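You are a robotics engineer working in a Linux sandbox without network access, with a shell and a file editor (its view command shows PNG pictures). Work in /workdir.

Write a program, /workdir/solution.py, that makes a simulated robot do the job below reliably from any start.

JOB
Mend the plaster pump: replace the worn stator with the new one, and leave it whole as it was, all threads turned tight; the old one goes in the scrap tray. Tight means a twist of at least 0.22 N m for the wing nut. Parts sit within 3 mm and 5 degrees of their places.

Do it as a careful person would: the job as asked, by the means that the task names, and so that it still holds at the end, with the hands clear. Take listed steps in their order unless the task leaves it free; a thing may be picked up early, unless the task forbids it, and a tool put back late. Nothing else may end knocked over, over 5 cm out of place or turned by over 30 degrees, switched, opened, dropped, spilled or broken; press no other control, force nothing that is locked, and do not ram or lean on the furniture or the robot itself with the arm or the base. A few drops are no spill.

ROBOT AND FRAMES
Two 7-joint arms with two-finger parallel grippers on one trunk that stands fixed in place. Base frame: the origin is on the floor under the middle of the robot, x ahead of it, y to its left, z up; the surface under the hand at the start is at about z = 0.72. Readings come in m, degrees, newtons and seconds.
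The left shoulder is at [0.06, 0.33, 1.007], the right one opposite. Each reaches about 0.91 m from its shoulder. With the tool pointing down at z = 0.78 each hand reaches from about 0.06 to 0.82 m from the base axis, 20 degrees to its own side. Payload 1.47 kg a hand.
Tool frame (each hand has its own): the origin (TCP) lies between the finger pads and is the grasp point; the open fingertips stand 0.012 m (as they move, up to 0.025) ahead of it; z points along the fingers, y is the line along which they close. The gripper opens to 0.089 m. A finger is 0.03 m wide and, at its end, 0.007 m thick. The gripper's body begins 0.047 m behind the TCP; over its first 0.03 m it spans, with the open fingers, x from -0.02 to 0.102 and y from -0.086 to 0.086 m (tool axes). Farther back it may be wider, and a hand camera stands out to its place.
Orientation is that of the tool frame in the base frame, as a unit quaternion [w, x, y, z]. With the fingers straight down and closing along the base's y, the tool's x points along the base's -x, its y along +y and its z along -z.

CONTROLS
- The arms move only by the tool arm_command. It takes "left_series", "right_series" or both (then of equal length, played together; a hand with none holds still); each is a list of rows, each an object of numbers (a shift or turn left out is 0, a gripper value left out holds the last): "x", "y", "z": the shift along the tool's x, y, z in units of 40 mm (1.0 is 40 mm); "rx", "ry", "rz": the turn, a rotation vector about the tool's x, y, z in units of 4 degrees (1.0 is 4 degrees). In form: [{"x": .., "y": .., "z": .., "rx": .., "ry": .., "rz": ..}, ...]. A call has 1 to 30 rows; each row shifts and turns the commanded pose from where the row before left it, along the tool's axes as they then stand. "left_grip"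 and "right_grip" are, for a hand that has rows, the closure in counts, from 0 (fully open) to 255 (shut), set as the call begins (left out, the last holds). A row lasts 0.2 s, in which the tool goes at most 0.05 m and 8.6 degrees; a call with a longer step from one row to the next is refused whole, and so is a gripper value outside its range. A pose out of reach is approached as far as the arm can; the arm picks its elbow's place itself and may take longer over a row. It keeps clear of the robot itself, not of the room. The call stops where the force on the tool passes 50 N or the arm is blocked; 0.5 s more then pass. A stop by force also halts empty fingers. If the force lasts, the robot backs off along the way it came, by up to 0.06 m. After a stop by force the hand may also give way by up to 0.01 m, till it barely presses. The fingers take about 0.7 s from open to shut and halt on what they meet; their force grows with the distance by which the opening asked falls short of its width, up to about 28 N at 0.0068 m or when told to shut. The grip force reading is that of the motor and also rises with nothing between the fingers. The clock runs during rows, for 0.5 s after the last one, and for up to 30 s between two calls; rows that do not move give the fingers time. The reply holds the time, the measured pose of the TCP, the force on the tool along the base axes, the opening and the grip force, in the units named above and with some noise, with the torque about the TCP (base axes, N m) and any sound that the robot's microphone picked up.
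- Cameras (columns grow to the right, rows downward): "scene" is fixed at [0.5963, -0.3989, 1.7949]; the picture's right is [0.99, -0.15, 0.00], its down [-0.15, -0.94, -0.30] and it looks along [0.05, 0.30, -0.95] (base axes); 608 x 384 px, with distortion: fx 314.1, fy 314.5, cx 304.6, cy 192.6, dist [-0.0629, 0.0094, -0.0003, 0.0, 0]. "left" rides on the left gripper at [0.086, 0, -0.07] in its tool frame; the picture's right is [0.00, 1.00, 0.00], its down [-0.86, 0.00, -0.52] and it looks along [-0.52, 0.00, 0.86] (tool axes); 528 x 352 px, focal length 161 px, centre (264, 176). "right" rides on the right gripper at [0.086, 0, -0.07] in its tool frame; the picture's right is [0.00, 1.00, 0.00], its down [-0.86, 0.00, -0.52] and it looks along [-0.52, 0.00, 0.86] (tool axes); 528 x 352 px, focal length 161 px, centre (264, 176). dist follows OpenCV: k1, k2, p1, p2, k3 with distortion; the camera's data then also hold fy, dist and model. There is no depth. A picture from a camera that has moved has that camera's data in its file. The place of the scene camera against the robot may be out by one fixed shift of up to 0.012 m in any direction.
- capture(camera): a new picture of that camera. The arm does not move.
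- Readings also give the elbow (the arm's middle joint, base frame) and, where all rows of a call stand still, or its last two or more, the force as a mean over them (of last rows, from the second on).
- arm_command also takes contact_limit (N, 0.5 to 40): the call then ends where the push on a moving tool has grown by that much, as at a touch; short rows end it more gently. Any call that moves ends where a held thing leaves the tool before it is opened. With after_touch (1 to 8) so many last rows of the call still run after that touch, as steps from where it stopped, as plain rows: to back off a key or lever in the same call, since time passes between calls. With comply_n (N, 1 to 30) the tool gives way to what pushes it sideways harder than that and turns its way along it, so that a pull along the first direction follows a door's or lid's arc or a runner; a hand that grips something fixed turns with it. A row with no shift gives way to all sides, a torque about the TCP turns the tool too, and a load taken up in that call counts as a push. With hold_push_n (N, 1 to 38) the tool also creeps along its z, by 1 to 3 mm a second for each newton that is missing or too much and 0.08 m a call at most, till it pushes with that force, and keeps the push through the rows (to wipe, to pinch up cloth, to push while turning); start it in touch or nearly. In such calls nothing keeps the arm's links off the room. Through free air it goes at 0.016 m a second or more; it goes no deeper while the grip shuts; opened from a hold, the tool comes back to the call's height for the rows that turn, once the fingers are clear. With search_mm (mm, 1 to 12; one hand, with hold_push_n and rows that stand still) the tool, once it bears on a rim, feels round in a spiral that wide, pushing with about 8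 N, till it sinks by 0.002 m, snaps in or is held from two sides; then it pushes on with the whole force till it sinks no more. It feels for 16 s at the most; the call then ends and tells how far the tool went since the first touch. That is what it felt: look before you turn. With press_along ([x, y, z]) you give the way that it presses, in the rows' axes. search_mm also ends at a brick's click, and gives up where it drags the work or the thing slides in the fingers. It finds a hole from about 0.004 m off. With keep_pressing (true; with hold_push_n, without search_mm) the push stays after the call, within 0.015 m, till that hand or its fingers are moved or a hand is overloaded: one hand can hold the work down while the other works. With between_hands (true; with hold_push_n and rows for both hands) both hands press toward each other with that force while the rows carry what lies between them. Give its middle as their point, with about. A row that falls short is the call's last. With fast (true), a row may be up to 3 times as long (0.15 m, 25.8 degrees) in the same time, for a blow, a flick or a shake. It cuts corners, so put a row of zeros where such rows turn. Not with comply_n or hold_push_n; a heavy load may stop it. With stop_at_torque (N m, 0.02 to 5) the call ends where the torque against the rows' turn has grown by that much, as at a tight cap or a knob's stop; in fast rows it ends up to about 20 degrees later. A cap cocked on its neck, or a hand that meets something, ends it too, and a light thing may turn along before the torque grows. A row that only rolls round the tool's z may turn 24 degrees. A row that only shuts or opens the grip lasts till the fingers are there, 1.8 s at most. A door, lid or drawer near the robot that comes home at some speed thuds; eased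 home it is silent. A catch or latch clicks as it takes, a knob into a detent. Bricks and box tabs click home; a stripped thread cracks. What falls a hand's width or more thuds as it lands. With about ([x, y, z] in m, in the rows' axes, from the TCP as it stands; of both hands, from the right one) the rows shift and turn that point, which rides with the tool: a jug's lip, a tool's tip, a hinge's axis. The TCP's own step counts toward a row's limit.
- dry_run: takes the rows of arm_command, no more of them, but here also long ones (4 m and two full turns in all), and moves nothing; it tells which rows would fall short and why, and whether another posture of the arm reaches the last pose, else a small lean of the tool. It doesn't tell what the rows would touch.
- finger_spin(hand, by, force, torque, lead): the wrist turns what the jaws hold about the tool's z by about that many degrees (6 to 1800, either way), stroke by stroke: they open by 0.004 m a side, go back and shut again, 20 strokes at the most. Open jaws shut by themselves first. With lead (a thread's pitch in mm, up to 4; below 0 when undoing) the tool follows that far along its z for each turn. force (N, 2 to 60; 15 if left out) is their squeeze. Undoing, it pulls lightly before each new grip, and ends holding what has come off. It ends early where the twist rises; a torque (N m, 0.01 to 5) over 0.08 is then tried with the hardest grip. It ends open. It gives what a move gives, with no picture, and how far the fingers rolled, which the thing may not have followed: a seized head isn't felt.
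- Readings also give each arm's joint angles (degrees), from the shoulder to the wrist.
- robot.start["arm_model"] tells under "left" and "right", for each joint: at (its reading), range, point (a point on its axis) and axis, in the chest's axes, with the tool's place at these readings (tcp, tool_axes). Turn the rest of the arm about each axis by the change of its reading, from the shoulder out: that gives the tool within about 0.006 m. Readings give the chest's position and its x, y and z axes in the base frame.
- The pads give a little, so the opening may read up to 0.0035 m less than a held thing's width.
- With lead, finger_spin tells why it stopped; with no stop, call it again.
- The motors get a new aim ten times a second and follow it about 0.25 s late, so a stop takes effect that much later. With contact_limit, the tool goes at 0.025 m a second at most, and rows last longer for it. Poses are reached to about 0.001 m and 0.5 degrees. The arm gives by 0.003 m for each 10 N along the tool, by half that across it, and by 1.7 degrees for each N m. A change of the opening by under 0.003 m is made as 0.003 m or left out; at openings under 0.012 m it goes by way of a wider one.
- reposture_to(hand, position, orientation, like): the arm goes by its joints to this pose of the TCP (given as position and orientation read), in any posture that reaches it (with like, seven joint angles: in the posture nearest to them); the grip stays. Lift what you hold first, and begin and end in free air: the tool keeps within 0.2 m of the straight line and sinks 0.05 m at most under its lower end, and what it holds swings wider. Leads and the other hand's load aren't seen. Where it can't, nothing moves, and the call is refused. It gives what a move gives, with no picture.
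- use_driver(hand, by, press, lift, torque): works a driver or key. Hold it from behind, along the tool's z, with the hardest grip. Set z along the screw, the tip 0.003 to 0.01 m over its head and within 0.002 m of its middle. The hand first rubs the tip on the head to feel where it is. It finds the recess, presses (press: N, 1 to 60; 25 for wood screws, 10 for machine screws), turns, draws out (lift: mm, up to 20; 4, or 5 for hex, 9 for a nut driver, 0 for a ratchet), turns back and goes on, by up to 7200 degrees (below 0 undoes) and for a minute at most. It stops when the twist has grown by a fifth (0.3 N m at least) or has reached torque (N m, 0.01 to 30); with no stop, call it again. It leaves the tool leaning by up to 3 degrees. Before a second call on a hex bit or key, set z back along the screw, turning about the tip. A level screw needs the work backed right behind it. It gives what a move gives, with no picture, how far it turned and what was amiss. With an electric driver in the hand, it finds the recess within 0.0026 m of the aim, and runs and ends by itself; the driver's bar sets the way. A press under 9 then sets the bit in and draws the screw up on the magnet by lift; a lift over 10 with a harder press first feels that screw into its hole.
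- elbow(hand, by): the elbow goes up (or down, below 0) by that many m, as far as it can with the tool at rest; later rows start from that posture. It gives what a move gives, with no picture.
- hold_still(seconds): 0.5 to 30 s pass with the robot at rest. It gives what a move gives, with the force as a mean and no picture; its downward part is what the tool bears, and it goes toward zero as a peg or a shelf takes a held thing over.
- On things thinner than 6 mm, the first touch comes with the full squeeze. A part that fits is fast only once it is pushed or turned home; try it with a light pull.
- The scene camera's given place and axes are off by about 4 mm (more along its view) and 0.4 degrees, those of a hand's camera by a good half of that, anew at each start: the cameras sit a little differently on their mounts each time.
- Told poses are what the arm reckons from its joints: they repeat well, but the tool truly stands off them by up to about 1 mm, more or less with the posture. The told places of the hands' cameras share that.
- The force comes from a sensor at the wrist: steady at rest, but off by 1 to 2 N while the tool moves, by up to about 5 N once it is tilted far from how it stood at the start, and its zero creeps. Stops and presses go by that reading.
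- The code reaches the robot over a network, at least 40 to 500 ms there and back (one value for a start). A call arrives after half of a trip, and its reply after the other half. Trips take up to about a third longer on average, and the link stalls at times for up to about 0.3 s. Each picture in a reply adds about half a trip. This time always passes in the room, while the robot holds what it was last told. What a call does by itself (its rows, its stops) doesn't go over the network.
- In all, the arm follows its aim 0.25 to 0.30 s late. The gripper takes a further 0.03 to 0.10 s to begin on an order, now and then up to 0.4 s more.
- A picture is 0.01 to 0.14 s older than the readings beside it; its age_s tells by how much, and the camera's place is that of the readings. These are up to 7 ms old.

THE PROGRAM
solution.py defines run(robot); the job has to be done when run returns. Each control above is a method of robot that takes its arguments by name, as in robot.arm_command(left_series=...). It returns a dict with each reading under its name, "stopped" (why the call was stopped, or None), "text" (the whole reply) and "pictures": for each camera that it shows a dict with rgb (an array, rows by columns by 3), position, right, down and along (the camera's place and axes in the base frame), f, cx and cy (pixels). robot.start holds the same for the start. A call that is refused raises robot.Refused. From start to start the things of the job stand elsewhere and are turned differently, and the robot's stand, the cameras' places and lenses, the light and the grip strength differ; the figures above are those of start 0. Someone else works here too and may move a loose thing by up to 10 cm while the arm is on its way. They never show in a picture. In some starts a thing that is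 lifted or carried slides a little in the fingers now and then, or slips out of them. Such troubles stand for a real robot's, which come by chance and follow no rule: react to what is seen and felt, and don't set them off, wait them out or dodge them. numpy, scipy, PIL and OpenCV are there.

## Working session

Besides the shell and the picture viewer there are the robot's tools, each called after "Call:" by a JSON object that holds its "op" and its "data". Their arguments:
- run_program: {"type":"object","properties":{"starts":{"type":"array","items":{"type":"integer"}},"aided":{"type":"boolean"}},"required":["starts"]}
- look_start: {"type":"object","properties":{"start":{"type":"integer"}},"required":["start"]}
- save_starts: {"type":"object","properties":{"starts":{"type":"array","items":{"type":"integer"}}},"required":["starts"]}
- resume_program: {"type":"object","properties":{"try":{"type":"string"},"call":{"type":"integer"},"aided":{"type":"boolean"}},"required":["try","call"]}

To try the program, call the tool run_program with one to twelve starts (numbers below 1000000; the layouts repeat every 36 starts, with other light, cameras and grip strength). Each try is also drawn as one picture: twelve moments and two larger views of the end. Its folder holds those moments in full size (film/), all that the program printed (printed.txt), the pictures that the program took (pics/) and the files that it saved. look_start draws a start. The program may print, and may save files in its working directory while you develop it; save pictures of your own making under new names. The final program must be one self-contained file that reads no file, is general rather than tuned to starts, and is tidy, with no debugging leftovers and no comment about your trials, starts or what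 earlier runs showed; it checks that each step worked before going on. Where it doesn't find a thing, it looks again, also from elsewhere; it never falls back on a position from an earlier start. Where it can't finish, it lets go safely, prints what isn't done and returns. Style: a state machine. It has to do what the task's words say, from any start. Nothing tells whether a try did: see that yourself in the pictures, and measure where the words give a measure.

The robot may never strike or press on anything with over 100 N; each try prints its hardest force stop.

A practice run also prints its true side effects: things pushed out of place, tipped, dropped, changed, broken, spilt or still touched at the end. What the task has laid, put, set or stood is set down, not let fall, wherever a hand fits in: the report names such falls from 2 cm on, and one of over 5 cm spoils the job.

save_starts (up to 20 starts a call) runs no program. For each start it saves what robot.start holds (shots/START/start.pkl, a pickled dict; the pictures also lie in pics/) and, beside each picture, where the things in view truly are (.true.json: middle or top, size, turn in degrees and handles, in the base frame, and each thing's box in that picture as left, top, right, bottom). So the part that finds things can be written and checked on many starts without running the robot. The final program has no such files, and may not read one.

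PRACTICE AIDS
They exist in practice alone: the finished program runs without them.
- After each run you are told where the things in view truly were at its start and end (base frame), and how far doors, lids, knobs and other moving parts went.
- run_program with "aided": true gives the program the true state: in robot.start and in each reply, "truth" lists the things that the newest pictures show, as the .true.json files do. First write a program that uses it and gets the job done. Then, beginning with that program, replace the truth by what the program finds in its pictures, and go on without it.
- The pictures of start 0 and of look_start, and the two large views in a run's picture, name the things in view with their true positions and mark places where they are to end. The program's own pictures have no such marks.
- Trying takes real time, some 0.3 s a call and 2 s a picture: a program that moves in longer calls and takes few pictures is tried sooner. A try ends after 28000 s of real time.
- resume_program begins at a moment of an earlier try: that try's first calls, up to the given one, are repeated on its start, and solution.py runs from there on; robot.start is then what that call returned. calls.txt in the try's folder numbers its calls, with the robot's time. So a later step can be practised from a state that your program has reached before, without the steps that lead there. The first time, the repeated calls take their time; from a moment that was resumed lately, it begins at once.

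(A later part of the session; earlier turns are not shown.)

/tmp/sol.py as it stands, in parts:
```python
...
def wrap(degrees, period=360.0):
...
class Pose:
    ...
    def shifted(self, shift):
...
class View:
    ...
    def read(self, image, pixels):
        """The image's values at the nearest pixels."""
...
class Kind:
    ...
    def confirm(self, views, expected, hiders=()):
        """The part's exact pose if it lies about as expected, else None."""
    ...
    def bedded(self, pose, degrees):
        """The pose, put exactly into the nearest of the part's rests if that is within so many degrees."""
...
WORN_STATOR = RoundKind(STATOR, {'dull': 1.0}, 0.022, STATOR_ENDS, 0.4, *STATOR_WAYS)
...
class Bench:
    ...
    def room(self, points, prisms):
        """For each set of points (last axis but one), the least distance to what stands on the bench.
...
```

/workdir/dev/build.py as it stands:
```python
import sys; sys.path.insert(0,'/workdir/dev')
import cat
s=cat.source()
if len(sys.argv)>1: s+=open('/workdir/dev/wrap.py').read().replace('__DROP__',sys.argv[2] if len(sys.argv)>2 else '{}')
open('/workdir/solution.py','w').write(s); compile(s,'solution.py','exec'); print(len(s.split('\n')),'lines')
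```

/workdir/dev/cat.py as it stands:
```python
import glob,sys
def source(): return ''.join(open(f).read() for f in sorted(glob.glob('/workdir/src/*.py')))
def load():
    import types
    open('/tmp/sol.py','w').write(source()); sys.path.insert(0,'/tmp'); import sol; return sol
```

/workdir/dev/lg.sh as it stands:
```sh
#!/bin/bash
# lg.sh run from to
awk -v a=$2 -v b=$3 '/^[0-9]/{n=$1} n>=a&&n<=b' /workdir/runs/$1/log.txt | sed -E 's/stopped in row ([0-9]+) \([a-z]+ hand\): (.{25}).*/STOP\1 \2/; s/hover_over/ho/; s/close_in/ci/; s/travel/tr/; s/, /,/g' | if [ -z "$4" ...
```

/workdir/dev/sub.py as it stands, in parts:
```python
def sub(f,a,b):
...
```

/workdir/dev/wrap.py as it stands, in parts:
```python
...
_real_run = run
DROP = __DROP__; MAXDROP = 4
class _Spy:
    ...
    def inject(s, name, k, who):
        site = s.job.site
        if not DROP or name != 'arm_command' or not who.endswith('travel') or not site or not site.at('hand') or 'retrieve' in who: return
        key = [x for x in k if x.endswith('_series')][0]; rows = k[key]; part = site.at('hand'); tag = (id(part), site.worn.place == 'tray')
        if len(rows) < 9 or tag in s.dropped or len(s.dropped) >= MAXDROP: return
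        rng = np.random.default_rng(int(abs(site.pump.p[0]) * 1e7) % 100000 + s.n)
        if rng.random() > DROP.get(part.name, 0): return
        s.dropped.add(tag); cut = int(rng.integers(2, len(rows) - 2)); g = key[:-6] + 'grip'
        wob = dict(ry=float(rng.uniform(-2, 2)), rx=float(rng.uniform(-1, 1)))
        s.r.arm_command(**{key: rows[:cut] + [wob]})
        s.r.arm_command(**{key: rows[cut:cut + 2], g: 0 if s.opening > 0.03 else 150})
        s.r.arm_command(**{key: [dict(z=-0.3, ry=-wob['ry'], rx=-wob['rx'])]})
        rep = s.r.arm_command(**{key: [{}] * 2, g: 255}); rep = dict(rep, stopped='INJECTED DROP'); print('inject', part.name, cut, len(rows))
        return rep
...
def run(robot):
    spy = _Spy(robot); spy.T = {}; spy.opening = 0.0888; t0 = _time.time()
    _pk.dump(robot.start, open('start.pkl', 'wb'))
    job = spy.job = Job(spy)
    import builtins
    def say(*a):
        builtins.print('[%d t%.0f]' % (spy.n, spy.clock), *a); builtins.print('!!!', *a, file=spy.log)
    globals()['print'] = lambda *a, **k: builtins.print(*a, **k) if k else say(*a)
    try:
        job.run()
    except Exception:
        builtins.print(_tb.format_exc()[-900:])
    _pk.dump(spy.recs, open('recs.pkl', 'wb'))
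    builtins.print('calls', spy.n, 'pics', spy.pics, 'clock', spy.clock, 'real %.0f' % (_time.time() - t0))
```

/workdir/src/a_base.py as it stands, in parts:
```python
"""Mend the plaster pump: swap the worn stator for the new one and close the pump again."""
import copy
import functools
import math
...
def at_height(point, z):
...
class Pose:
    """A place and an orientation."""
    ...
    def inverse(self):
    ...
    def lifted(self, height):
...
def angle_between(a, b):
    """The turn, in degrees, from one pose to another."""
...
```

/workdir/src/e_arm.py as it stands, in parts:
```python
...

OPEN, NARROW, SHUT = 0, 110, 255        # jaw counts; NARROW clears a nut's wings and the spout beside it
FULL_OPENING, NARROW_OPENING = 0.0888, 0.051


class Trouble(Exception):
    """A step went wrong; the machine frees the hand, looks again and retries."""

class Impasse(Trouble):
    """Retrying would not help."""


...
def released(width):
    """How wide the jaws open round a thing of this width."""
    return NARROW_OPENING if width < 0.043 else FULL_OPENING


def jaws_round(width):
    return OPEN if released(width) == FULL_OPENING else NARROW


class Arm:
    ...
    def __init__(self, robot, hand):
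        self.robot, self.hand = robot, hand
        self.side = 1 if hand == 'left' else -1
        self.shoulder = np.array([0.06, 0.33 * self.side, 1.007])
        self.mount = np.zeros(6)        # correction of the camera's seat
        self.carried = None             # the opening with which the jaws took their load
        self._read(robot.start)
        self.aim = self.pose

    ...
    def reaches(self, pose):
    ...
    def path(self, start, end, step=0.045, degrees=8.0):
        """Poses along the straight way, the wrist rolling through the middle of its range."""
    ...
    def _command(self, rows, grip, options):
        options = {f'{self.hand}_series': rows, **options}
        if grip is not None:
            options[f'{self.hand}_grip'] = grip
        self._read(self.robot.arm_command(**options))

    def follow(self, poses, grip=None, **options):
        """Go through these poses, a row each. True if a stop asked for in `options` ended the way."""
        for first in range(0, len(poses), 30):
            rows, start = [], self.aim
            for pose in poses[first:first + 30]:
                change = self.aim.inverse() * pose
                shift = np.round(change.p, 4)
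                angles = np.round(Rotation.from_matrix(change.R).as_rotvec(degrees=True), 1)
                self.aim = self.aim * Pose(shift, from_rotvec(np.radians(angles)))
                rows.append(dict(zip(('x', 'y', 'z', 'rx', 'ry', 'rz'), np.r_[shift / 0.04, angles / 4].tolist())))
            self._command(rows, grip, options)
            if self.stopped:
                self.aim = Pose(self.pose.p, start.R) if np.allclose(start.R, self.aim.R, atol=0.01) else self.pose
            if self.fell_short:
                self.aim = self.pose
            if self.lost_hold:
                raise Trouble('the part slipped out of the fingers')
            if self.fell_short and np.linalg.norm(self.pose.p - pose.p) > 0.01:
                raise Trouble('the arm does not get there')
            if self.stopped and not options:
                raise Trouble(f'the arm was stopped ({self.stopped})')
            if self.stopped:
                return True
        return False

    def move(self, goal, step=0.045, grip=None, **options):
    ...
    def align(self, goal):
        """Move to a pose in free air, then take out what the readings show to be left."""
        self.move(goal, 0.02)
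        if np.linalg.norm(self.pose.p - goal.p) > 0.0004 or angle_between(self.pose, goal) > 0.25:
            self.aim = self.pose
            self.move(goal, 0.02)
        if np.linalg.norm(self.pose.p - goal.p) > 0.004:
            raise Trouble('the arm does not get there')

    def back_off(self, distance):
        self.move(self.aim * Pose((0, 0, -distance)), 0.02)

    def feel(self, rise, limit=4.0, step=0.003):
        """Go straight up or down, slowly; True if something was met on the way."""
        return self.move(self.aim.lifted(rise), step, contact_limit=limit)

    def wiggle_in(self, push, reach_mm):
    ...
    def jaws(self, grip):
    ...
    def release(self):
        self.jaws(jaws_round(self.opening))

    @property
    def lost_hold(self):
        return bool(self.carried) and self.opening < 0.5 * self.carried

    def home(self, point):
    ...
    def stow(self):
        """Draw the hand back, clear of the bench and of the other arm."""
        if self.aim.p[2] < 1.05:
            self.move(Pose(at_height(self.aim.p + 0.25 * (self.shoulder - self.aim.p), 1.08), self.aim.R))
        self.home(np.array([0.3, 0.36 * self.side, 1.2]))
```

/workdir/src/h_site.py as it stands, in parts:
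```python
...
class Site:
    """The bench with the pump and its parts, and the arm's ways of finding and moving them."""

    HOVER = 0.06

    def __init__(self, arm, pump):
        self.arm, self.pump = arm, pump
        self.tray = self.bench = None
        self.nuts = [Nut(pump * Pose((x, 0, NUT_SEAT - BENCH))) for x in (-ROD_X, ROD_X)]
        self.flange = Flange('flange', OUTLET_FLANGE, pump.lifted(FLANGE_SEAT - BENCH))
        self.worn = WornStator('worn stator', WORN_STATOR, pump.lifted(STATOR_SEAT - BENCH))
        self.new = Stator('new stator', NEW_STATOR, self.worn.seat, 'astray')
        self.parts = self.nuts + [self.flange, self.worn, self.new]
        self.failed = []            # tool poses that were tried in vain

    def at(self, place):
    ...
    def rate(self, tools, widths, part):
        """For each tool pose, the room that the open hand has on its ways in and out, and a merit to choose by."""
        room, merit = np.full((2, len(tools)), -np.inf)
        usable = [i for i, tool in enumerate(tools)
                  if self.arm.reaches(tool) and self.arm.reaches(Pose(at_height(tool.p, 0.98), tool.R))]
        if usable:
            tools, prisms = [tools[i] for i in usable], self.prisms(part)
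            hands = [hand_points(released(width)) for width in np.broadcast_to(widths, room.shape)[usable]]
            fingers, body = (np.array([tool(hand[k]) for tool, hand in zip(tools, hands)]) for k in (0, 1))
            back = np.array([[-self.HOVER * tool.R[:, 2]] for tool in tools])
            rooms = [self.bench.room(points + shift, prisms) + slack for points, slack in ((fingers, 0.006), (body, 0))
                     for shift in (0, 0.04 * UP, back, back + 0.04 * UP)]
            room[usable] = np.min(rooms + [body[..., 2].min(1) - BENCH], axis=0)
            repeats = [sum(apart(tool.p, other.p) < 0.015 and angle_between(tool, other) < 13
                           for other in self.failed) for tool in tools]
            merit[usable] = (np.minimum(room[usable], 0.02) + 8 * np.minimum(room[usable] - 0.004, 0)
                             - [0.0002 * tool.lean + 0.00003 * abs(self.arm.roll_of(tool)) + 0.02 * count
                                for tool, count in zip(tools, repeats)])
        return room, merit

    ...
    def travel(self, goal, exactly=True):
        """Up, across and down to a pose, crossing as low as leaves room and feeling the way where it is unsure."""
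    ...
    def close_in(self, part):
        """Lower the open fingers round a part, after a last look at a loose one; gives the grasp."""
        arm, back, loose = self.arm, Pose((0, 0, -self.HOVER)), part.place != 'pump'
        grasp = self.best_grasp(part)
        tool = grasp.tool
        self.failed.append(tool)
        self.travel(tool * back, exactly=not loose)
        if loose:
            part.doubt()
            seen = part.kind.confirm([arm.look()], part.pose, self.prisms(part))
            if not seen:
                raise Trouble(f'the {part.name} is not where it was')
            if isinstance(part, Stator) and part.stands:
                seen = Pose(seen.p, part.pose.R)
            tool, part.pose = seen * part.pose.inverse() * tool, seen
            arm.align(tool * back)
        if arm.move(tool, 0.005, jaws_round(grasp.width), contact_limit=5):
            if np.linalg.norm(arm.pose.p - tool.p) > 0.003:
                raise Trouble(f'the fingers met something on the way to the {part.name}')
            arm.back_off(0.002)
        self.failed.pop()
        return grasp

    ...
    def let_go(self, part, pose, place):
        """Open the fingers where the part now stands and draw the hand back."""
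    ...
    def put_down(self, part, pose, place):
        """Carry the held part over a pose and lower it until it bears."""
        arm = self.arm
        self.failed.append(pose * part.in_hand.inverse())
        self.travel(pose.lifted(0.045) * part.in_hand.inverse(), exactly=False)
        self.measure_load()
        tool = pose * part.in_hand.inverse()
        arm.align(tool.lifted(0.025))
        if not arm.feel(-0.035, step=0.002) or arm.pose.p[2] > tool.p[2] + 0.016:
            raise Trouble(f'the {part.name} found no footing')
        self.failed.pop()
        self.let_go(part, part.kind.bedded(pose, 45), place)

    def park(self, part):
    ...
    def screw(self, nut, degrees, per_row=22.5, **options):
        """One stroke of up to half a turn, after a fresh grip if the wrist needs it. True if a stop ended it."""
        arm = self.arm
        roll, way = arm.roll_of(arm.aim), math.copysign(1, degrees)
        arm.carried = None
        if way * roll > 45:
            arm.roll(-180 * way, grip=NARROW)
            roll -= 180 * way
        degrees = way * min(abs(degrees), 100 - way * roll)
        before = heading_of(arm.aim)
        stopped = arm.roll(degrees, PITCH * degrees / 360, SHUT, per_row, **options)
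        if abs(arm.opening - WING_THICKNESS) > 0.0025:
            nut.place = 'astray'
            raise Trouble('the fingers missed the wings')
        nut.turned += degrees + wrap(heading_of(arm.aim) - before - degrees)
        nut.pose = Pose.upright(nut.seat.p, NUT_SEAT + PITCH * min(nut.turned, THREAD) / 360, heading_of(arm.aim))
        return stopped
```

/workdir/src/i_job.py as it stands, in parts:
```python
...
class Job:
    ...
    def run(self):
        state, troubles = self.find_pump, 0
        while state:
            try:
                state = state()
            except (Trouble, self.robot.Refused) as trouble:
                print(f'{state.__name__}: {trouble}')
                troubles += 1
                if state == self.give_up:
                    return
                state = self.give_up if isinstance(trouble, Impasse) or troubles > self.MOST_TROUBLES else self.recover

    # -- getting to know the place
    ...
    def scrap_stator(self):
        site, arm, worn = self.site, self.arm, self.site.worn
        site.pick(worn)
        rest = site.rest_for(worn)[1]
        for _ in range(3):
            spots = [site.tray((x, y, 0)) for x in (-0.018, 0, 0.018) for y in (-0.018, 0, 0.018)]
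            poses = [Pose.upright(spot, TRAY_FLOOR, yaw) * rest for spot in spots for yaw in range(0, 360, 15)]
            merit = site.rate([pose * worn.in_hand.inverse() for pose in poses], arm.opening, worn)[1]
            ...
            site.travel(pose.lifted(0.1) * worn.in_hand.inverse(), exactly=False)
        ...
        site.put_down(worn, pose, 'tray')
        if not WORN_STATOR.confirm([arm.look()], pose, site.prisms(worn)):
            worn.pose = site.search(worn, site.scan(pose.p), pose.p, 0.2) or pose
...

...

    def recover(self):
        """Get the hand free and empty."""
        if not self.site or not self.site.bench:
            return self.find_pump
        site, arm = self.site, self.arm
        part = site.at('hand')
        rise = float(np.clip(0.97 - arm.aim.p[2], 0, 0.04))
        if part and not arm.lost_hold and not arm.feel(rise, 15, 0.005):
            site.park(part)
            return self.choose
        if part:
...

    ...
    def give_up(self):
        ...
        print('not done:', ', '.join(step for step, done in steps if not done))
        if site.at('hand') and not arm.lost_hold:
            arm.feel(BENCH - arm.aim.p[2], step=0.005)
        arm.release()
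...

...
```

```bash
cd /workdir; dev/lg.sh 020_start25 38 66; echo ......; dev/lg.sh 020_start25 115 142
```

```text
38 t106 unscrew_nut/screw/roll r11 [0.6167,-0.1008,0.9007] h122.8 l0 F [-0.5,-2.6,0.4] T-0.03 o0.0043   
      # {'wing ': [([0.617,-0.1,0.874],123.0,0),([0.699,-0.182,0.867],-45.0,0)]}
39 t110 unscrew_nut/screw/roll r11 [0.6166,-0.1004,0.9004] h-57.8 l0 F [0.0,-0.1,0.0] T0.01 o0.0504   
40 t113 unscrew_nut/screw/roll r11 [0.6168,-0.1008,0.9009] h122.4 l0 F [-0.1,-3.0,0.2] T-0.03 o0.0043   
      # {'wing ': [([0.617,-0.1,0.875],-58.0,0),([0.699,-0.182,0.867],-45.0,0)]}
41 t116 unscrew_nut/screw/roll r11 [0.6168,-0.1006,0.9007] h-57.8 l0 F [0.0,-0.1,0.3] T0.02 o0.0511   
      # {'wing ': [([0.617,-0.1,0.875],-57.0,0),([0.699,-0.182,0.867],-45.0,0)]}
42 t120 unscrew_nut/screw/roll r11 [0.6165,-0.1005,0.9012] h122.5 l0 F [0.3,-0.5,0.2] T-0.01 o0.0043   
      # {'wing ': [([0.616,-0.1,0.875],122.0,0),([0.699,-0.182,0.867],-45.0,0)]}
43 t122 unscrew_nut/feel r7 [0.6165,-0.1005,0.9137] h122.2 l0 F [0.1,0.2,-0.2] T-0.01 o0.0043   
      # {'wing ': [([0.616,-0.1,0.888],122.0,0),([0.699,-0.182,0.867],-45.0,0)]}
44 t126 unscrew_nut/park/put_down/tr r30 [0.6126,-0.1503,0.9434] h57.1 l0 F [0.1,0.2,0.2] T0.00 o0.0000  STOP12 the held thing left the t
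      # {'wing ': [([0.614,-0.135,0.868],77.0,0),([0.699,-0.182,0.867],-45.0,0)]}
!!! unscrew_nut: the part slipped out of the fingers
45 t127 recover/release/jaws r2 [0.6125,-0.1503,0.9431] h57.2 l0 F [0.2,0.2,0.1] T0.00 o0.0504   
46 t128 recover/back_off r2 [0.6126,-0.1504,0.9705] h57.2 l0 F [0.2,0.0,0.4] T0.01 o0.0504   
47 t132 retrieve/find/scan/tr r15 [0.6125,-0.1502,0.9701] h137.9 l0 F [0.0,0.6,0.1] T0.00 o0.0504   
48 t133 retrieve/find/scan/jaws r2 [0.6125,-0.1501,0.9701] h137.9 l0 F [-0.1,0.4,0.1] T0.01 o0.0887   
49 retrieve/find/scan/look PIC
50 t136 retrieve/find/scan/roll r6 [0.613,-0.1509,0.9701] h17.9 l0 F [0.2,0.3,0.0] T0.01 o0.0887   
51 retrieve/find/scan/look PIC
52 t138 retrieve/find/scan/roll r6 [0.6129,-0.1513,0.9693] h-102.3 l0 F [-0.1,0.3,-0.1] T0.01 o0.0887   
53 retrieve/find/scan/look PIC
54 t164 retrieve/pick/ci/tr r27 [0.6144,-0.1355,0.9542] h76.8 l0 F [0.1,0.2,0.5] T0.01 o0.0887   
55 retrieve/pick/ci/look PIC
56 t165 retrieve/pick/ci/align r1 [0.6142,-0.1356,0.9537] h76.8 l0 F [0.2,0.2,0.2] T0.00 o0.0887   
57 t166 retrieve/pick/ci/align r1 [0.6142,-0.1367,0.9537] h77.2 l0 F [0.1,0.3,0.1] T0.00 o0.0887   
58 t169 retrieve/pick/ci r13 [0.6148,-0.1365,0.9187] h77.2 l0 F [-0.4,0.3,1.0] T0.01 o0.0508  STOP10 the force on the tool cha
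      # {'wing ': [([0.614,-0.135,0.867],77.0,0),([0.699,-0.182,0.867],-45.0,0)]}
!!! retrieve: the fingers met something on the way to the wing nut
59 t170 recover/release/jaws r2 [0.6146,-0.1365,0.9183] h77.2 l0 F [0.0,0.2,0.2] T0.00 o0.0887   
      # {'wing ': [([0.614,-0.135,0.868],77.0,0),([0.699,-0.182,0.867],-45.0,0)]}
60 t172 recover/back_off r3 [0.6143,-0.1368,0.9578] h77.2 l0 F [-0.1,0.1,-0.2] T-0.01 o0.0887   
61 t175 retrieve/find/scan/tr r12 [0.6142,-0.1364,0.9697] h139.4 l0 F [-0.2,0.3,0.1] T0.01 o0.0887   
62 t176 retrieve/find/scan/jaws r2 [0.6142,-0.1364,0.9698] h139.4 l0 F [-0.2,0.3,0.2] T0.01 o0.0887   
63 retrieve/find/scan/look PIC
64 t178 retrieve/find/scan/roll r6 [0.6142,-0.136,0.9702] h19.2 l0 F [0.1,0.1,0.4] T0.02 o0.0887   
65 retrieve/find/scan/look PIC
66 t180 retrieve/find/scan/roll r6 [0.614,-0.1357,0.9692] h-100.7 l0 F [-0.6,-0.1,0.0] T0.00 o0.0887   
......
115 t338 unscrew_nut/park/put_down/feel r18 [0.7111,-0.3009,0.7572] h-29.9 l0 F [0.3,0.2,0.4] T0.01 o0.0043  STOP16 the force on the tool cha
      # {'wing ': [([0.588,-0.212,0.731],-29.0,0),([0.711,-0.3,0.732],-30.0,0)]}
116 t340 unscrew_nut/park/put_down/let_go/release/jaws r2 [0.7109,-0.3013,0.7572] h-29.9 l0 F [-0.3,0.0,0.3] T0.00 o0.0508   
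      # {'wing ': [([0.588,-0.212,0.731],-29.0,0),([0.711,-0.3,0.731],-30.0,0)]}
117 t341 unscrew_nut/park/put_down/let_go/back_off r3 [0.7105,-0.3015,0.8169] h-29.9 l0 F [0.0,-0.2,0.2] T0.01 o0.0508   
118 t344 lift_flange/pick/ci/tr r10 [0.6577,-0.141,0.9245] h-45.0 l0 F [0.1,0.3,0.5] T0.01 o0.0508   
119 t345 lift_flange/pick/ci/tr/align r1 [0.6576,-0.1412,0.9242] h-45.0 l0 F [-0.1,-0.1,0.6] T0.00 o0.0508   
120 t346 lift_flange/pick/ci/tr/align r1 [0.6575,-0.1412,0.9252] h-45.0 l0 F [0.1,0.3,0.5] T0.01 o0.0508   
121 t349 lift_flange/pick/ci r13 [0.6569,-0.142,0.8651] h-45.0 l0 F [-0.1,0.2,0.3] T-0.01 o0.0887   
122 t351 lift_flange/pick/take/jaws r2 [0.6569,-0.142,0.8653] h-45.0 l0 F [-0.1,0.1,0.3] T0.01 o0.0619   
      # {'outle': [([0.657,-0.142,0.869],-45.0,0)]}
123 lift_flange/pick/measure_load/look PIC
124 t354 lift_flange/pick/feel r7 [0.6575,-0.1408,0.8958] h-45.0 l0 F [0.0,-0.1,-2.9] T-0.01 o0.0619   
      # {'outle': [([0.657,-0.141,0.9],-45.0,0)]}
125 t358 lift_flange/park/put_down/tr r15 [0.5689,-0.3008,0.7886] h-0.1 l0 F [0.1,0.1,-2.5] T0.00 o0.0619   
      # {'outle': [([0.569,-0.3,0.789],0.0,0)]}
126 lift_flange/park/put_down/measure_load/look PIC
      # {'outle': [([0.569,-0.3,0.788],0.0,0)]}
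127 t359 lift_flange/park/put_down/align r1 [0.5696,-0.3008,0.772] h-0.1 l1 F [-0.2,-0.2,-3.0] T0.00 o0.0619   
      # {'outle': [([0.57,-0.301,0.772],0.0,1)]}
128 t360 lift_flange/park/put_down/align r1 [0.5687,-0.3008,0.7726] h0.5 l0 F [0.0,0.1,-2.5] T0.00 o0.0619   
      # {'outle': [([0.569,-0.3,0.773],0.0,0)]}
129 t363 lift_flange/park/put_down/feel r18 [0.5706,-0.3019,0.7635] h0.2 l1 F [-0.7,-0.2,0.9] T0.03 o0.0324  STOP8 the held thing left the t
      # {'outle': [([0.57,-0.302,0.747],-2.0,0)]}
!!! lift_flange: the flange found no footing
130 t365 recover/feel r9 [0.5704,-0.3023,0.8018] h0.2 l1 F [-0.2,0.1,-2.6] T0.00 o0.0320   
      # {'outle': [([0.57,-0.302,0.785],-2.0,0)]}
131 t369 recover/park/put_down/tr r12 [0.5693,-0.3002,0.7897] h-29.4 l1 F [0.2,-0.1,-2.5] T0.01 o0.0320   
      # {'outle': [([0.569,-0.3,0.773],-32.0,0)]}
132 recover/park/put_down/measure_load/look PIC
      # {'outle': [([0.568,-0.3,0.773],-32.0,0)]}
133 t370 recover/park/put_down/align r1 [0.5696,-0.3003,0.7701] h-29.4 l1 F [-0.2,0.1,-2.5] T0.00 o0.0320   
      # {'outle': [([0.569,-0.3,0.753],-32.0,0)]}
134 t371 recover/park/put_down/align r1 [0.569,-0.3006,0.7714] h-29.9 l1 F [-0.3,0.1,-2.6] T0.00 o0.0320   
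      # {'outle': [([0.569,-0.3,0.755],-32.0,0)]}
135 t373 recover/park/put_down/feel r18 [0.5689,-0.3009,0.7637] h-29.9 l1 F [0.1,-0.1,-2.4] T0.01 o0.0320  STOP7 the force on the tool cha
      # {'outle': [([0.569,-0.3,0.747],-33.0,0)]}
!!! recover: the flange found no footing
136 t376 recover/feel r9 [0.569,-0.3007,0.8039] h-29.9 l1 F [0.1,0.2,-3.0] T-0.01 o0.0320   
      # {'outle': [([0.569,-0.3,0.787],-33.0,0)]}
137 t379 recover/park/put_down/tr r9 [0.5873,-0.318,0.7916] h-29.9 l1 F [-0.5,0.1,-2.7] T0.01 o0.0320   
      # {'outle': [([0.587,-0.317,0.775],-33.0,0)]}
138 recover/park/put_down/measure_load/look PIC
      # {'outle': [([0.587,-0.318,0.775],-33.0,0)]}
139 t380 recover/park/put_down/align r1 [0.5874,-0.3186,0.7725] h-29.9 l1 F [0.1,-0.1,-2.4] T0.01 o0.0320   
      # {'outle': [([0.587,-0.318,0.756],-33.0,0)]}
140 t381 recover/park/put_down/align r1 [0.5872,-0.3174,0.7711] h-30.4 l1 F [0.0,0.3,-2.7] T0.01 o0.0320   
      # {'outle': [([0.587,-0.317,0.754],-33.0,0)]}
141 t383 recover/park/put_down/feel r18 [0.5869,-0.3175,0.7637] h-30.4 l1 F [-0.1,0.2,-1.8] T0.00 o0.0320  STOP7 the force on the tool cha
      # {'outle': [([0.587,-0.317,0.747],-33.0,0)]}
!!! recover: the flange found no footing
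142 t386 recover/feel r9 [0.5875,-0.3177,0.8038] h-30.4 l1 F [-0.2,0.1,-2.9] T0.00 o0.0320   
      # {'outle': [([0.587,-0.317,0.787],-33.0,0)]}
```

```bash
cd /workdir; dev/lg.sh 020_start26 124 158 j
```

```text
124 t317 fit_stator/fit/pick/ci/tr r12 [0.6559,0.032,0.8646] h-30.0 l0 F [-0.5,0.0,0.3] T0.00 o0.0885 J [20,46,11,67,-8,68,1]  
125 fit_stator/fit/pick/ci/look PIC
126 t318 fit_stator/fit/pick/ci/align r1 [0.6549,0.033,0.8641] h-29.9 l0 F [-0.5,-0.1,0.4] T0.01 o0.0885 J [20,46,11,68,-8,67,1]  
127 t319 fit_stator/fit/pick/ci/align r1 [0.656,0.035,0.8653] h-29.9 l0 F [-0.5,-0.2,0.1] T0.01 o0.0885 J [19,45,11,69,-8,66,0]  
128 t322 fit_stator/fit/pick/ci r12 [0.6562,0.0352,0.8051] h-29.9 l0 F [-0.3,-0.2,0.2] T0.01 o0.0885 J [20,49,10,72,-9,59,1]  
129 t323 fit_stator/fit/pick/take/jaws r2 [0.6559,0.0343,0.8057] h-30.4 l0 F [-2.3,-1.4,2.5] T0.01 o0.0483 J [20,49,10,72,-9,59,0]  
      # {'new s': [([0.656,0.033,0.77],135.0,0)]}
130 t325 fit_stator/fit/pick/feel r7 [0.6562,0.0352,0.8351] h-30.4 l0 F [-0.4,-0.2,-4.2] T0.00 o0.0483 J [19,47,11,71,-8,63,0]  
      # {'new s': [([0.656,0.033,0.799],135.0,0)]}
131 fit_stator/fit/over_seat/measure_load/look PIC
132 t328 fit_stator/fit/over_seat/tr r14 [0.6511,0.0556,0.9491] h-28.5 l0 F [-0.3,-0.1,0.4] T0.00 o0.0000 J [18,39,11,65,-7,76,0] STOP6 the held thing left the t
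      # {'new s': [([0.742,0.073,0.745],116.0,90)]}
!!! fit_stator: the part slipped out of the fingers
133 t329 recover/release/jaws r2 [0.6511,0.0556,0.9493] h-28.5 l0 F [-0.4,0.0,0.1] T0.00 o0.0505 J [18,39,11,65,-7,76,0]  
134 t330 recover/back_off r2 [0.6514,0.0555,0.9695] h-28.5 l0 F [-0.5,-0.3,-0.2] T0.00 o0.0505 J [19,39,11,62,-7,80,0]  
135 t335 retrieve/find/scan/tr r19 [0.6323,0.0664,0.9695] h-145.0 l0 F [-0.5,-0.2,0.3] T0.01 o0.0505 J [5,36,30,71,-18,77,-111]  
136 t336 retrieve/find/scan/jaws r2 [0.6323,0.0663,0.9696] h-144.8 l0 F [-0.5,-0.1,0.4] T0.00 o0.0889 J [5,36,30,71,-18,77,-111]  
137 retrieve/find/scan/look PIC
138 t338 retrieve/find/scan/roll r6 [0.6325,0.0655,0.9707] h-24.5 l0 F [-0.4,-0.2,0.5] T-0.01 o0.0889 J [18,33,10,71,-6,76,3]  
139 retrieve/find/scan/look PIC
140 t340 retrieve/find/scan/roll r6 [0.6325,0.0668,0.9696] h95.5 l0 F [0.0,0.3,0.4] T0.00 o0.0889 J [31,33,-10,71,5,76,117]  
141 retrieve/find/scan/look PIC
142 t359 retrieve/pick/ci/tr r20 [0.693,0.0514,0.801] h25.7 l30 F [-0.4,0.2,0.2] T-0.03 o0.0889 J [37,45,-11,88,-30,34,80]  
143 retrieve/pick/ci/look PIC
144 t360 retrieve/pick/ci/align r1 [0.6914,0.0517,0.8014] h25.7 l30 F [-0.3,-0.1,0.4] T-0.01 o0.0889 J [38,45,-11,88,-31,34,80]  
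145 t363 retrieve/pick/ci r12 [0.7184,0.0643,0.7499] h25.7 l30 F [-0.1,0.0,0.3] T-0.02 o0.0889 J [35,54,-11,81,-30,31,79]  
146 t364 retrieve/pick/take/jaws r2 [0.7186,0.0642,0.7498] h25.5 l30 F [0.8,-0.7,1.8] T0.00 o0.0483 J [35,54,-11,81,-30,31,79]  
      # {'new s': [([0.741,0.074,0.744],115.0,90)]}
147 t366 retrieve/pick/feel r7 [0.7184,0.065,0.7794] h25.5 l30 F [-0.2,0.2,-3.9] T-0.02 o0.0483 J [34,50,-11,82,-29,33,77]  
      # {'new s': [([0.741,0.075,0.774],115.0,90)]}
148 t372 retrieve/park/put_down/tr r25 [0.5955,-0.0044,0.8423] h48.8 l60 F [-0.5,0.0,-3.6] T0.06 o0.0483 J [4,67,22,50,33,92,60]  
      # {'new s': [([0.592,-0.009,0.816],122.0,180)]}
149 retrieve/park/put_down/measure_load/look PIC
      # {'new s': [([0.592,-0.009,0.815],122.0,180)]}
150 t374 retrieve/park/put_down/align r2 [0.5946,-0.0043,0.8207] h48.8 l61 F [-0.6,-0.2,-3.7] T0.06 o0.0483 J [4,70,22,49,33,92,59]  
      # {'new s': [([0.591,-0.009,0.794],122.0,179)]}
151 t377 retrieve/park/put_down/feel r18 [0.5955,-0.0047,0.7965] h48.8 l61 F [-0.8,-0.5,-2.6] T0.07 o0.0483 J [5,74,22,46,32,92,58] STOP15 the force on the tool cha
      # {'new s': [([0.591,-0.009,0.77],122.0,180)]}
152 t379 retrieve/park/put_down/let_go/release/jaws r2 [0.5952,-0.0045,0.7968] h48.8 l61 F [-0.8,-0.1,0.5] T0.09 o0.0889 J [5,73,22,47,33,92,58]  
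153 t380 retrieve/park/put_down/let_go/back_off r3 [0.6185,0.0244,0.8171] h48.7 l61 F [-0.1,-0.1,0.5] T0.02 o0.0889 J [6,84,24,23,29,104,63]  ['left hand out of reach,approached as far as the arm can: row 3 (row 3: the arm is stre
!!! retrieve: the arm does not get there
154 t381 recover/release/jaws r2 [0.6181,0.0241,0.8171] h48.8 l61 F [-0.3,-0.2,0.5] T0.03 o0.0889 J [6,84,24,23,29,104,63]  
155 t382 recover/back_off r3 [0.6188,0.0265,0.8186] h48.7 l61 F [-0.6,-0.1,0.2] T0.06 o0.0889 J [6,85,24,21,30,105,64]  ['left hand out of reach,approached as far as the arm can: row 1 (row 1: the arm is stretched; short by 0.01 m
!!! recover: the arm does not get there
156 t383 recover/release/jaws r2 [0.6188,0.0264,0.8187] h48.8 l61 F [-0.6,-0.2,0.2] T0.06 o0.0889 J [6,85,24,21,30,105,64]  
157 t384 recover/back_off r3 [0.6194,0.0288,0.8198] h48.8 l61 F [-0.5,-0.4,0.2] T0.03 o0.0889 J [6,85,24,21,30,105,64]  ['left hand out of reach,approached as far as the arm can: row 1 (row 1: the arm is stretched; short by 0.011 
!!! recover: the arm does not get there
158 t385 recover/release/jaws r2 [0.6194,0.0287,0.8198] h48.8 l61 F [-0.4,-0.3,0.4] T0.03 o0.0889 J [6,84,24,22,30,105,63]  
```

```bash
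cd /workdir; dev/lg.sh 020_start25 66 84 | grep -v PIC; echo; dev/lg.sh 020_start22 50 62| grep -v PIC; python3 dev/ev.py 020 8
```

```text
66 t180 retrieve/find/scan/roll r6 [0.614,-0.1357,0.9692] h-100.7 l0 F [-0.6,-0.1,0.0] T0.00 o0.0887   
68 t202 retrieve/pick/ci/tr r15 [0.6143,-0.1357,0.9499] h-13.0 l0 F [-0.3,0.3,0.1] T0.00 o0.0887   
70 t204 retrieve/pick/ci/align r1 [0.6139,-0.1366,0.949] h-13.6 l0 F [0.0,0.2,0.2] T0.00 o0.0887   
71 t205 retrieve/pick/ci/align r1 [0.6138,-0.1354,0.9493] h-13.4 l0 F [-0.1,0.0,0.2] T0.00 o0.0887   
72 t208 retrieve/pick/ci r12 [0.6145,-0.135,0.8915] h-13.6 l0 F [-0.3,-0.4,1.1] T0.01 o0.0508  STOP12 the force on the tool cha
73 t209 retrieve/pick/ci/back_off r1 [0.6148,-0.1345,0.894] h-13.6 l0 F [0.0,0.3,0.2] T0.00 o0.0508   
74 t211 retrieve/pick/take/jaws r2 [0.6148,-0.1348,0.8939] h-13.7 l0 F [-0.1,0.2,0.1] T0.00 o0.0389   
      # {'wing ': [([0.614,-0.134,0.868],77.0,0),([0.699,-0.182,0.867],-45.0,0)]}
75 t213 retrieve/pick/feel r7 [0.6142,-0.135,0.9233] h-13.7 l0 F [-0.2,0.4,-0.6] T0.00 o0.0389   
      # {'wing ': [([0.614,-0.134,0.897],77.0,0),([0.699,-0.182,0.867],-45.0,0)]}
76 t219 retrieve/park/put_down/tr r22 [0.5874,-0.2126,0.8031] h-120.0 l0 F [-0.2,0.2,0.2] T0.00 o0.0389   
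      # {'wing ': [([0.588,-0.212,0.777],-29.0,0),([0.699,-0.182,0.867],-45.0,0)]}
77 t220 retrieve/park/put_down/align r2 [0.5875,-0.2126,0.7836] h-120.0 l0 F [0.0,0.2,0.0] T0.00 o0.0389   
      # {'wing ': [([0.588,-0.212,0.757],-29.0,0),([0.699,-0.182,0.867],-45.0,0)]}
78 t221 retrieve/park/put_down/align r1 [0.5884,-0.2128,0.7834] h-120.0 l0 F [-0.3,0.2,0.0] T0.00 o0.0389   
      # {'wing ': [([0.589,-0.212,0.757],-29.0,0),([0.699,-0.182,0.867],-45.0,0)]}
79 t225 retrieve/park/put_down/feel r18 [0.5882,-0.2126,0.7577] h-120.0 l0 F [-0.4,0.1,0.5] T0.01 o0.0389  STOP16 the force on the tool cha
      # {'wing ': [([0.588,-0.212,0.732],-29.0,0),([0.699,-0.182,0.867],-45.0,0)]}
80 t226 retrieve/park/put_down/let_go/release/jaws r2 [0.5883,-0.2127,0.7577] h-120.0 l0 F [0.0,0.4,0.2] T0.00 o0.0508   
      # {'wing ': [([0.588,-0.212,0.731],-29.0,0),([0.699,-0.182,0.867],-45.0,0)]}
81 t228 retrieve/park/put_down/let_go/back_off r3 [0.5871,-0.2131,0.8171] h-120.0 l0 F [0.0,0.2,0.0] T0.00 o0.0508   
82 t232 unscrew_nut/ci/tr r17 [0.6988,-0.1838,0.9544] h-45.2 l0 F [-0.2,0.0,0.0] T0.01 o0.0508   
83 t233 unscrew_nut/ci/tr/align r1 [0.6986,-0.1837,0.9545] h-45.2 l0 F [-0.3,0.1,0.2] T0.00 o0.0508   
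84 t234 unscrew_nut/ci/tr/align r1 [0.6987,-0.1826,0.9545] h-45.2 l0 F [0.0,0.0,0.1] T0.01 o0.0508   

50 t145 unscrew_nut/feel r7 [0.4589,0.4634,0.9151] h119.0 l0 F [0.0,0.1,0.0] T0.00 o0.0043   
      # {'wing ': [([0.459,0.462,0.888],119.0,1),([0.573,0.465,0.867],0.0,0)]}
51 t151 unscrew_nut/park/put_down/tr r22 [0.5915,0.5915,0.9276] h31.5 l1 F [-0.2,0.2,0.2] T-0.01 o0.0000  STOP18 the held thing left the t
      # {'wing ': [([0.592,0.593,0.731],31.0,0),([0.573,0.465,0.867],0.0,0)]}
!!! unscrew_nut: the part slipped out of the fingers
52 t152 recover/release/jaws r2 [0.5916,0.5919,0.9277] h31.6 l1 F [0.1,0.0,0.4] T0.00 o0.0500   
53 t154 recover/back_off r3 [0.591,0.5909,0.9679] h31.6 l1 F [-0.3,0.4,0.4] T-0.01 o0.0500   
54 t158 retrieve/find/scan/tr r19 [0.5896,0.5902,0.9698] h146.2 l0 F [0.1,-0.1,0.2] T-0.01 o0.0500   
55 t160 retrieve/find/scan/jaws r2 [0.5897,0.5903,0.9699] h146.2 l0 F [0.0,0.1,0.2] T-0.01 o0.0888   
57 t162 retrieve/find/scan/roll r6 [0.5896,0.5907,0.9709] h26.3 l0 F [0.0,-0.2,0.1] T-0.01 o0.0888   
59 t164 retrieve/find/scan/roll r6 [0.5895,0.5902,0.9698] h-93.9 l0 F [-0.2,0.4,0.1] T-0.01 o0.0888   
61 t190 unscrew_nut/ci/tr r16 [0.5746,0.4635,0.9537] h0.5 l0 F [-0.1,-0.2,0.5] T-0.01 o0.0888   
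62 t191 unscrew_nut/ci/tr/align r1 [0.5747,0.4636,0.9542] h0.5 l0 F [-0.2,-0.1,0.7] T-0.01 o0.0888   
020_start18
020_start19
020_start20
020_start21
020_start22
   46 unscrew_nut/feel SLIDE nut [-3.  0. -1.] tilt 1
   51 _nut/park/put_down/travel nut seen at [0.592 0.593 0.731] tilt 0
020_start24
   106 scrap_stator/travel SLIDE worn stator [-1. -1.  6.] tilt 0
020_start25
   44 _nut/park/put_down/travel nut seen at [ 0.614 -0.135  0.868] tilt 0
   125 ange/park/put_down/travel SLIDE outlet flange [ 0. -1.  4.] tilt 0
   131-133 recover/park/put_down/align MOVED outlet flange [ 0.569 -0.3    0.773]->[ 0.569 -0.3    0.753] tilt 0
   134-135 recover/park/put_down/feel MOVED outlet flange [ 0.569 -0.3    0.755]->[ 0.569 -0.3    0.747] tilt 0
   135-136 recover/feel MOVED outlet flange [ 0.569 -0.3    0.747]->[ 0.569 -0.3    0.787] tilt 0
   136-137 recover/park/put_down/travel MOVED outlet flange [ 0.569 -0.3    0.787]->[ 0.587 -0.317  0.775] tilt 0
   137-139 recover/park/put_down/align MOVED outlet flange [ 0.587 -0.317  0.775]->[ 0.587 -0.318  0.756] tilt 0
   140-141 recover/park/put_down/feel MOVED outlet flange [ 0.587 -0.317  0.754]->[ 0.587 -0.317  0.747] tilt 0
020_start26
   47 unscrew_nut/feel SLIDE nut [3. 0. 0.] tilt 0
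   51 unscrew_nut/feel SLIDE nut [-4.  1.  0.] tilt 2
   130-132 it_stator/fit/over_seat/travel MOVED new stator [0.656 0.033 0.799]->[0.742 0.073 0.745] tilt 90
```

```bash
cd /workdir; cp -r src dev/src_v3; cat > /tmp/e.py <<'EOF'
import sys; sys.path.insert(0,'/workdir/dev')
from sub import sub
sub('a_base.py',"import copy\n","import contextlib\nimport copy\n")
sub('e_arm.py','''OPEN, NARROW, SHUT = 0, 110, 255        # jaw counts; NARROW clears a nut's wings and the spout beside it
FULL_OPENING, NARROW_OPENING = 0.0888, 0.051
''','''OPEN, NARROW, SHUT = 0, 110, 255        # jaw counts; NARROW turns past a nut's wings and the spout beside it
FULL_OPENING = 0.0888
''')
sub('e_arm.py','''class Impasse(Trouble):''','''class OutOfReach(Trouble):
    """The arm is stretched, or a joint is at its end."""


class Impasse(Trouble):''')
sub('e_arm.py','''    return NARROW_OPENING if width < 0.043 else FULL_OPENING
''','''    return min(width + 0.024, FULL_OPENING)
''')
sub('e_arm.py','''    return OPEN if released(width) == FULL_OPENING else NARROW
''','''    return round(SHUT * (1 - released(width) / FULL_OPENING))
''')
sub('e_arm.py','''        self.carried = None             # the opening''','''        self.grip = OPEN
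        self.carried = None             # the opening''')
sub('e_arm.py','''            options[f'{self.hand}_grip'] = grip
''','''            options[f'{self.hand}_grip'] = self.grip = grip
''')
sub('e_arm.py','''            if self.lost_hold:
                raise Trouble('the part slipped out of the fingers')
            if self.fell_short and np.linalg.norm(self.pose.p - pose.p) > 0.01:
                raise Trouble('the arm does not get there')
''','''            if self.slipped:
                raise Trouble('the part slipped ' + ('in the fingers' if self.grips else 'out of the fingers'))
            if self.fell_short and (np.linalg.norm(self.pose.p - pose.p) > 0.01 or angle_between(self.pose, pose) > 5):
                raise OutOfReach('the arm does not get there')
''')
sub('e_arm.py','''        if np.linalg.norm(self.pose.p - goal.p) > 0.004:
            raise Trouble('the arm does not get there')

    def back_off(self, distance):
        self.move(self.aim * Pose((0, 0, -distance)), 0.02)
''','''        if np.linalg.norm(self.pose.p - goal.p) > 0.004:
            raise OutOfReach('the arm does not get there')

    def back_off(self, distance):
        with contextlib.suppress(OutOfReach):
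            self.move(self.aim * Pose((0, 0, -distance)), 0.02)
''')
sub('e_arm.py','''        return self.move(self.aim.lifted(rise), step, contact_limit=limit)
''','''        with contextlib.suppress(OutOfReach):
            return self.move(self.aim.lifted(rise), step, contact_limit=limit)
        return False
''')
sub('e_arm.py','''        self.jaws(jaws_round(self.opening))

    @property
    def lost_hold(self):
        return bool(self.carried) and self.opening < 0.5 * self.carried
''','''        if self.grip == SHUT:
            self.jaws(jaws_round(self.opening))

    @property
    def grips(self):
        return self.grip == SHUT and self.opening > 0.002

    @property
    def slipped(self):
        return bool(self.carried) and abs(self.opening - self.carried) > 0.003
''')
sub('e_arm.py','''            self.move(Pose(at_height(self.aim.p + 0.25 * (self.shoulder - self.aim.p), 1.08), self.aim.R))
''','''            with contextlib.suppress(OutOfReach):
                self.move(Pose(at_height(self.aim.p + 0.25 * (self.shoulder - self.aim.p), 1.08), self.aim.R))
''')
sub('h_site.py','''    HOVER = 0.06

''','''    HOVER = 0.06
    BACK = Pose((0, 0, -HOVER))

''')
sub('h_site.py','''                  if self.arm.reaches(tool) and self.arm.reaches(Pose(at_height(tool.p, 0.98), tool.R))]
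''','''                  if all(map(self.arm.reaches, (tool, tool * self.BACK, Pose(at_height(tool.p, 0.98), tool.R))))]
''')
sub('h_site.py',"arm, back, loose = self.arm, Pose((0, 0, -self.HOVER)), part.place != 'pump'","arm, loose = self.arm, part.place != 'pump'")
sub('h_site.py',"self.travel(tool * back, exactly","self.travel(tool * self.BACK, exactly")
sub('h_site.py',"arm.align(tool * back)","arm.align(tool * self.BACK)")
sub('h_site.py','''        arm.align(tool.lifted(0.025))
        if not arm.feel(-0.035, step=0.002) or arm.pose.p[2] > tool.p[2] + 0.016:
            raise Trouble(f'the {part.name} found no footing')
        self.failed.pop()
        self.let_go(part, part.kind.bedded(pose, 45), place)
''','''        arm.align(tool.lifted(0.03))
        if not arm.feel(-0.055, step=0.002):
            raise Trouble(f'the {part.name} found no footing')
        self.failed.pop()
        self.let_go(part, part.kind.bedded(pose, 45), place if abs(arm.pose.p[2] - tool.p[2]) < 0.008 else 'astray')
''')
sub('i_job.py','''                state = self.give_up if isinstance(trouble, Impasse) or troubles > self.MOST_TROUBLES else self.recover
''','''                if isinstance(trouble, Impasse) or troubles > self.MOST_TROUBLES:
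                    state = self.give_up
                elif not self.site or not self.site.bench:
                    state = self.find_pump
                else:
                    state = self.unwind if isinstance(trouble, OutOfReach) else self.recover
''')
sub('i_job.py','''        if not WORN_STATOR.confirm(''','''        if worn.place != 'tray' or not WORN_STATOR.confirm(''')
sub('i_job.py','''    def recover(self):
        """Get the hand free and empty."""
        if not self.site or not self.site.bench:
            return self.find_pump
        site, arm = self.site, self.arm
        part = site.at('hand')
        rise = float(np.clip(0.97 - arm.aim.p[2], 0, 0.04))
        if part and not arm.lost_hold and not arm.feel(rise, 15, 0.005):
            site.park(part)
''','''    def unwind(self):
        """Rise clear of everything and take the posture that leaves the arm most room."""
        arm = self.arm
        if not arm.carried:
            arm.release()
        if not arm.feel(max(0.0, 1.0 - arm.aim.p[2]), 10, 0.005):
            arm.stow()
        return self.recover

    def recover(self):
        """Get the hand free and empty."""
        site, arm = self.site, self.arm
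        part = site.at('hand')
        if part and arm.slipped and arm.grips:      # caught again farther up, so it hangs lower
            arm.carried = arm.opening
            part.in_hand = arm.pose.inverse() * (arm.pose * part.in_hand).lifted(-0.02)
        rise = float(np.clip(0.97 - arm.aim.p[2], 0, 0.04))
        if part and arm.grips and not arm.feel(rise, 15, 0.005):
            site.park(part)
''')
sub('i_job.py','''        if site.at('hand') and not arm.lost_hold:
            arm.feel(''','''        arm.carried = None
        if site.at('hand') and arm.grips:
            arm.feel(''')
EOF
python3 /tmp/e.py; grep -n "lost_hold\|NARROW" src/*.py; python3 dev/build.py dev
```

```text
src/e_arm.py:3:OPEN, NARROW, SHUT = 0, 110, 255        # jaw counts; NARROW turns past a nut's wings and the spout beside it
src/h_site.py:291:            arm.roll(-180 * way, grip=NARROW)
1790 lines
```

```bash
cd /workdir; python3 - <<'EOF'
s=open('dev/wrap.py').read()
s=s.replace("MAXDROP = 4","MAXDROP = 2")
s=s.replace("wob = dict(ry=float(rng.uniform(-2, 2)), rx=float(rng.uniform(-1, 1)))","amp = float(rng.choice([0.2, 1.0])); wob = dict(ry=amp * float(rng.uniform(-2, 2)), rx=amp * float(rng.uniform(-1, 1)))")
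s=s.replace("    import builtins\n","""    import builtins
    real_bg = Site.best_grasp; shifted = []
    def bg(site, part):
        rng = np.random.default_rng(int(abs(site.pump.p[0]) * 1e7) % 100000 + spy.n)
        if part.place == 'bench' and not shifted and rng.random() < DROP.get('shift', 0):
            a = rng.uniform(0, 6.28); d = rng.uniform(0.02, 0.1); shifted.append(1)
            part.pose = part.pose.shifted(np.array([np.cos(a) * d, np.sin(a) * d, 0])); print('inject shift', part.name, round(d, 3))
        return real_bg(site, part)
    Site.best_grasp = bg
""")
open('dev/wrap.py','w').write(s)
EOF
python3 dev/build.py dev "{'wing nut':0.25,'new stator':0.5,'worn stator':0.4,'flange':0.4,'shift':0.2}"
```

```text
1798 lines
```

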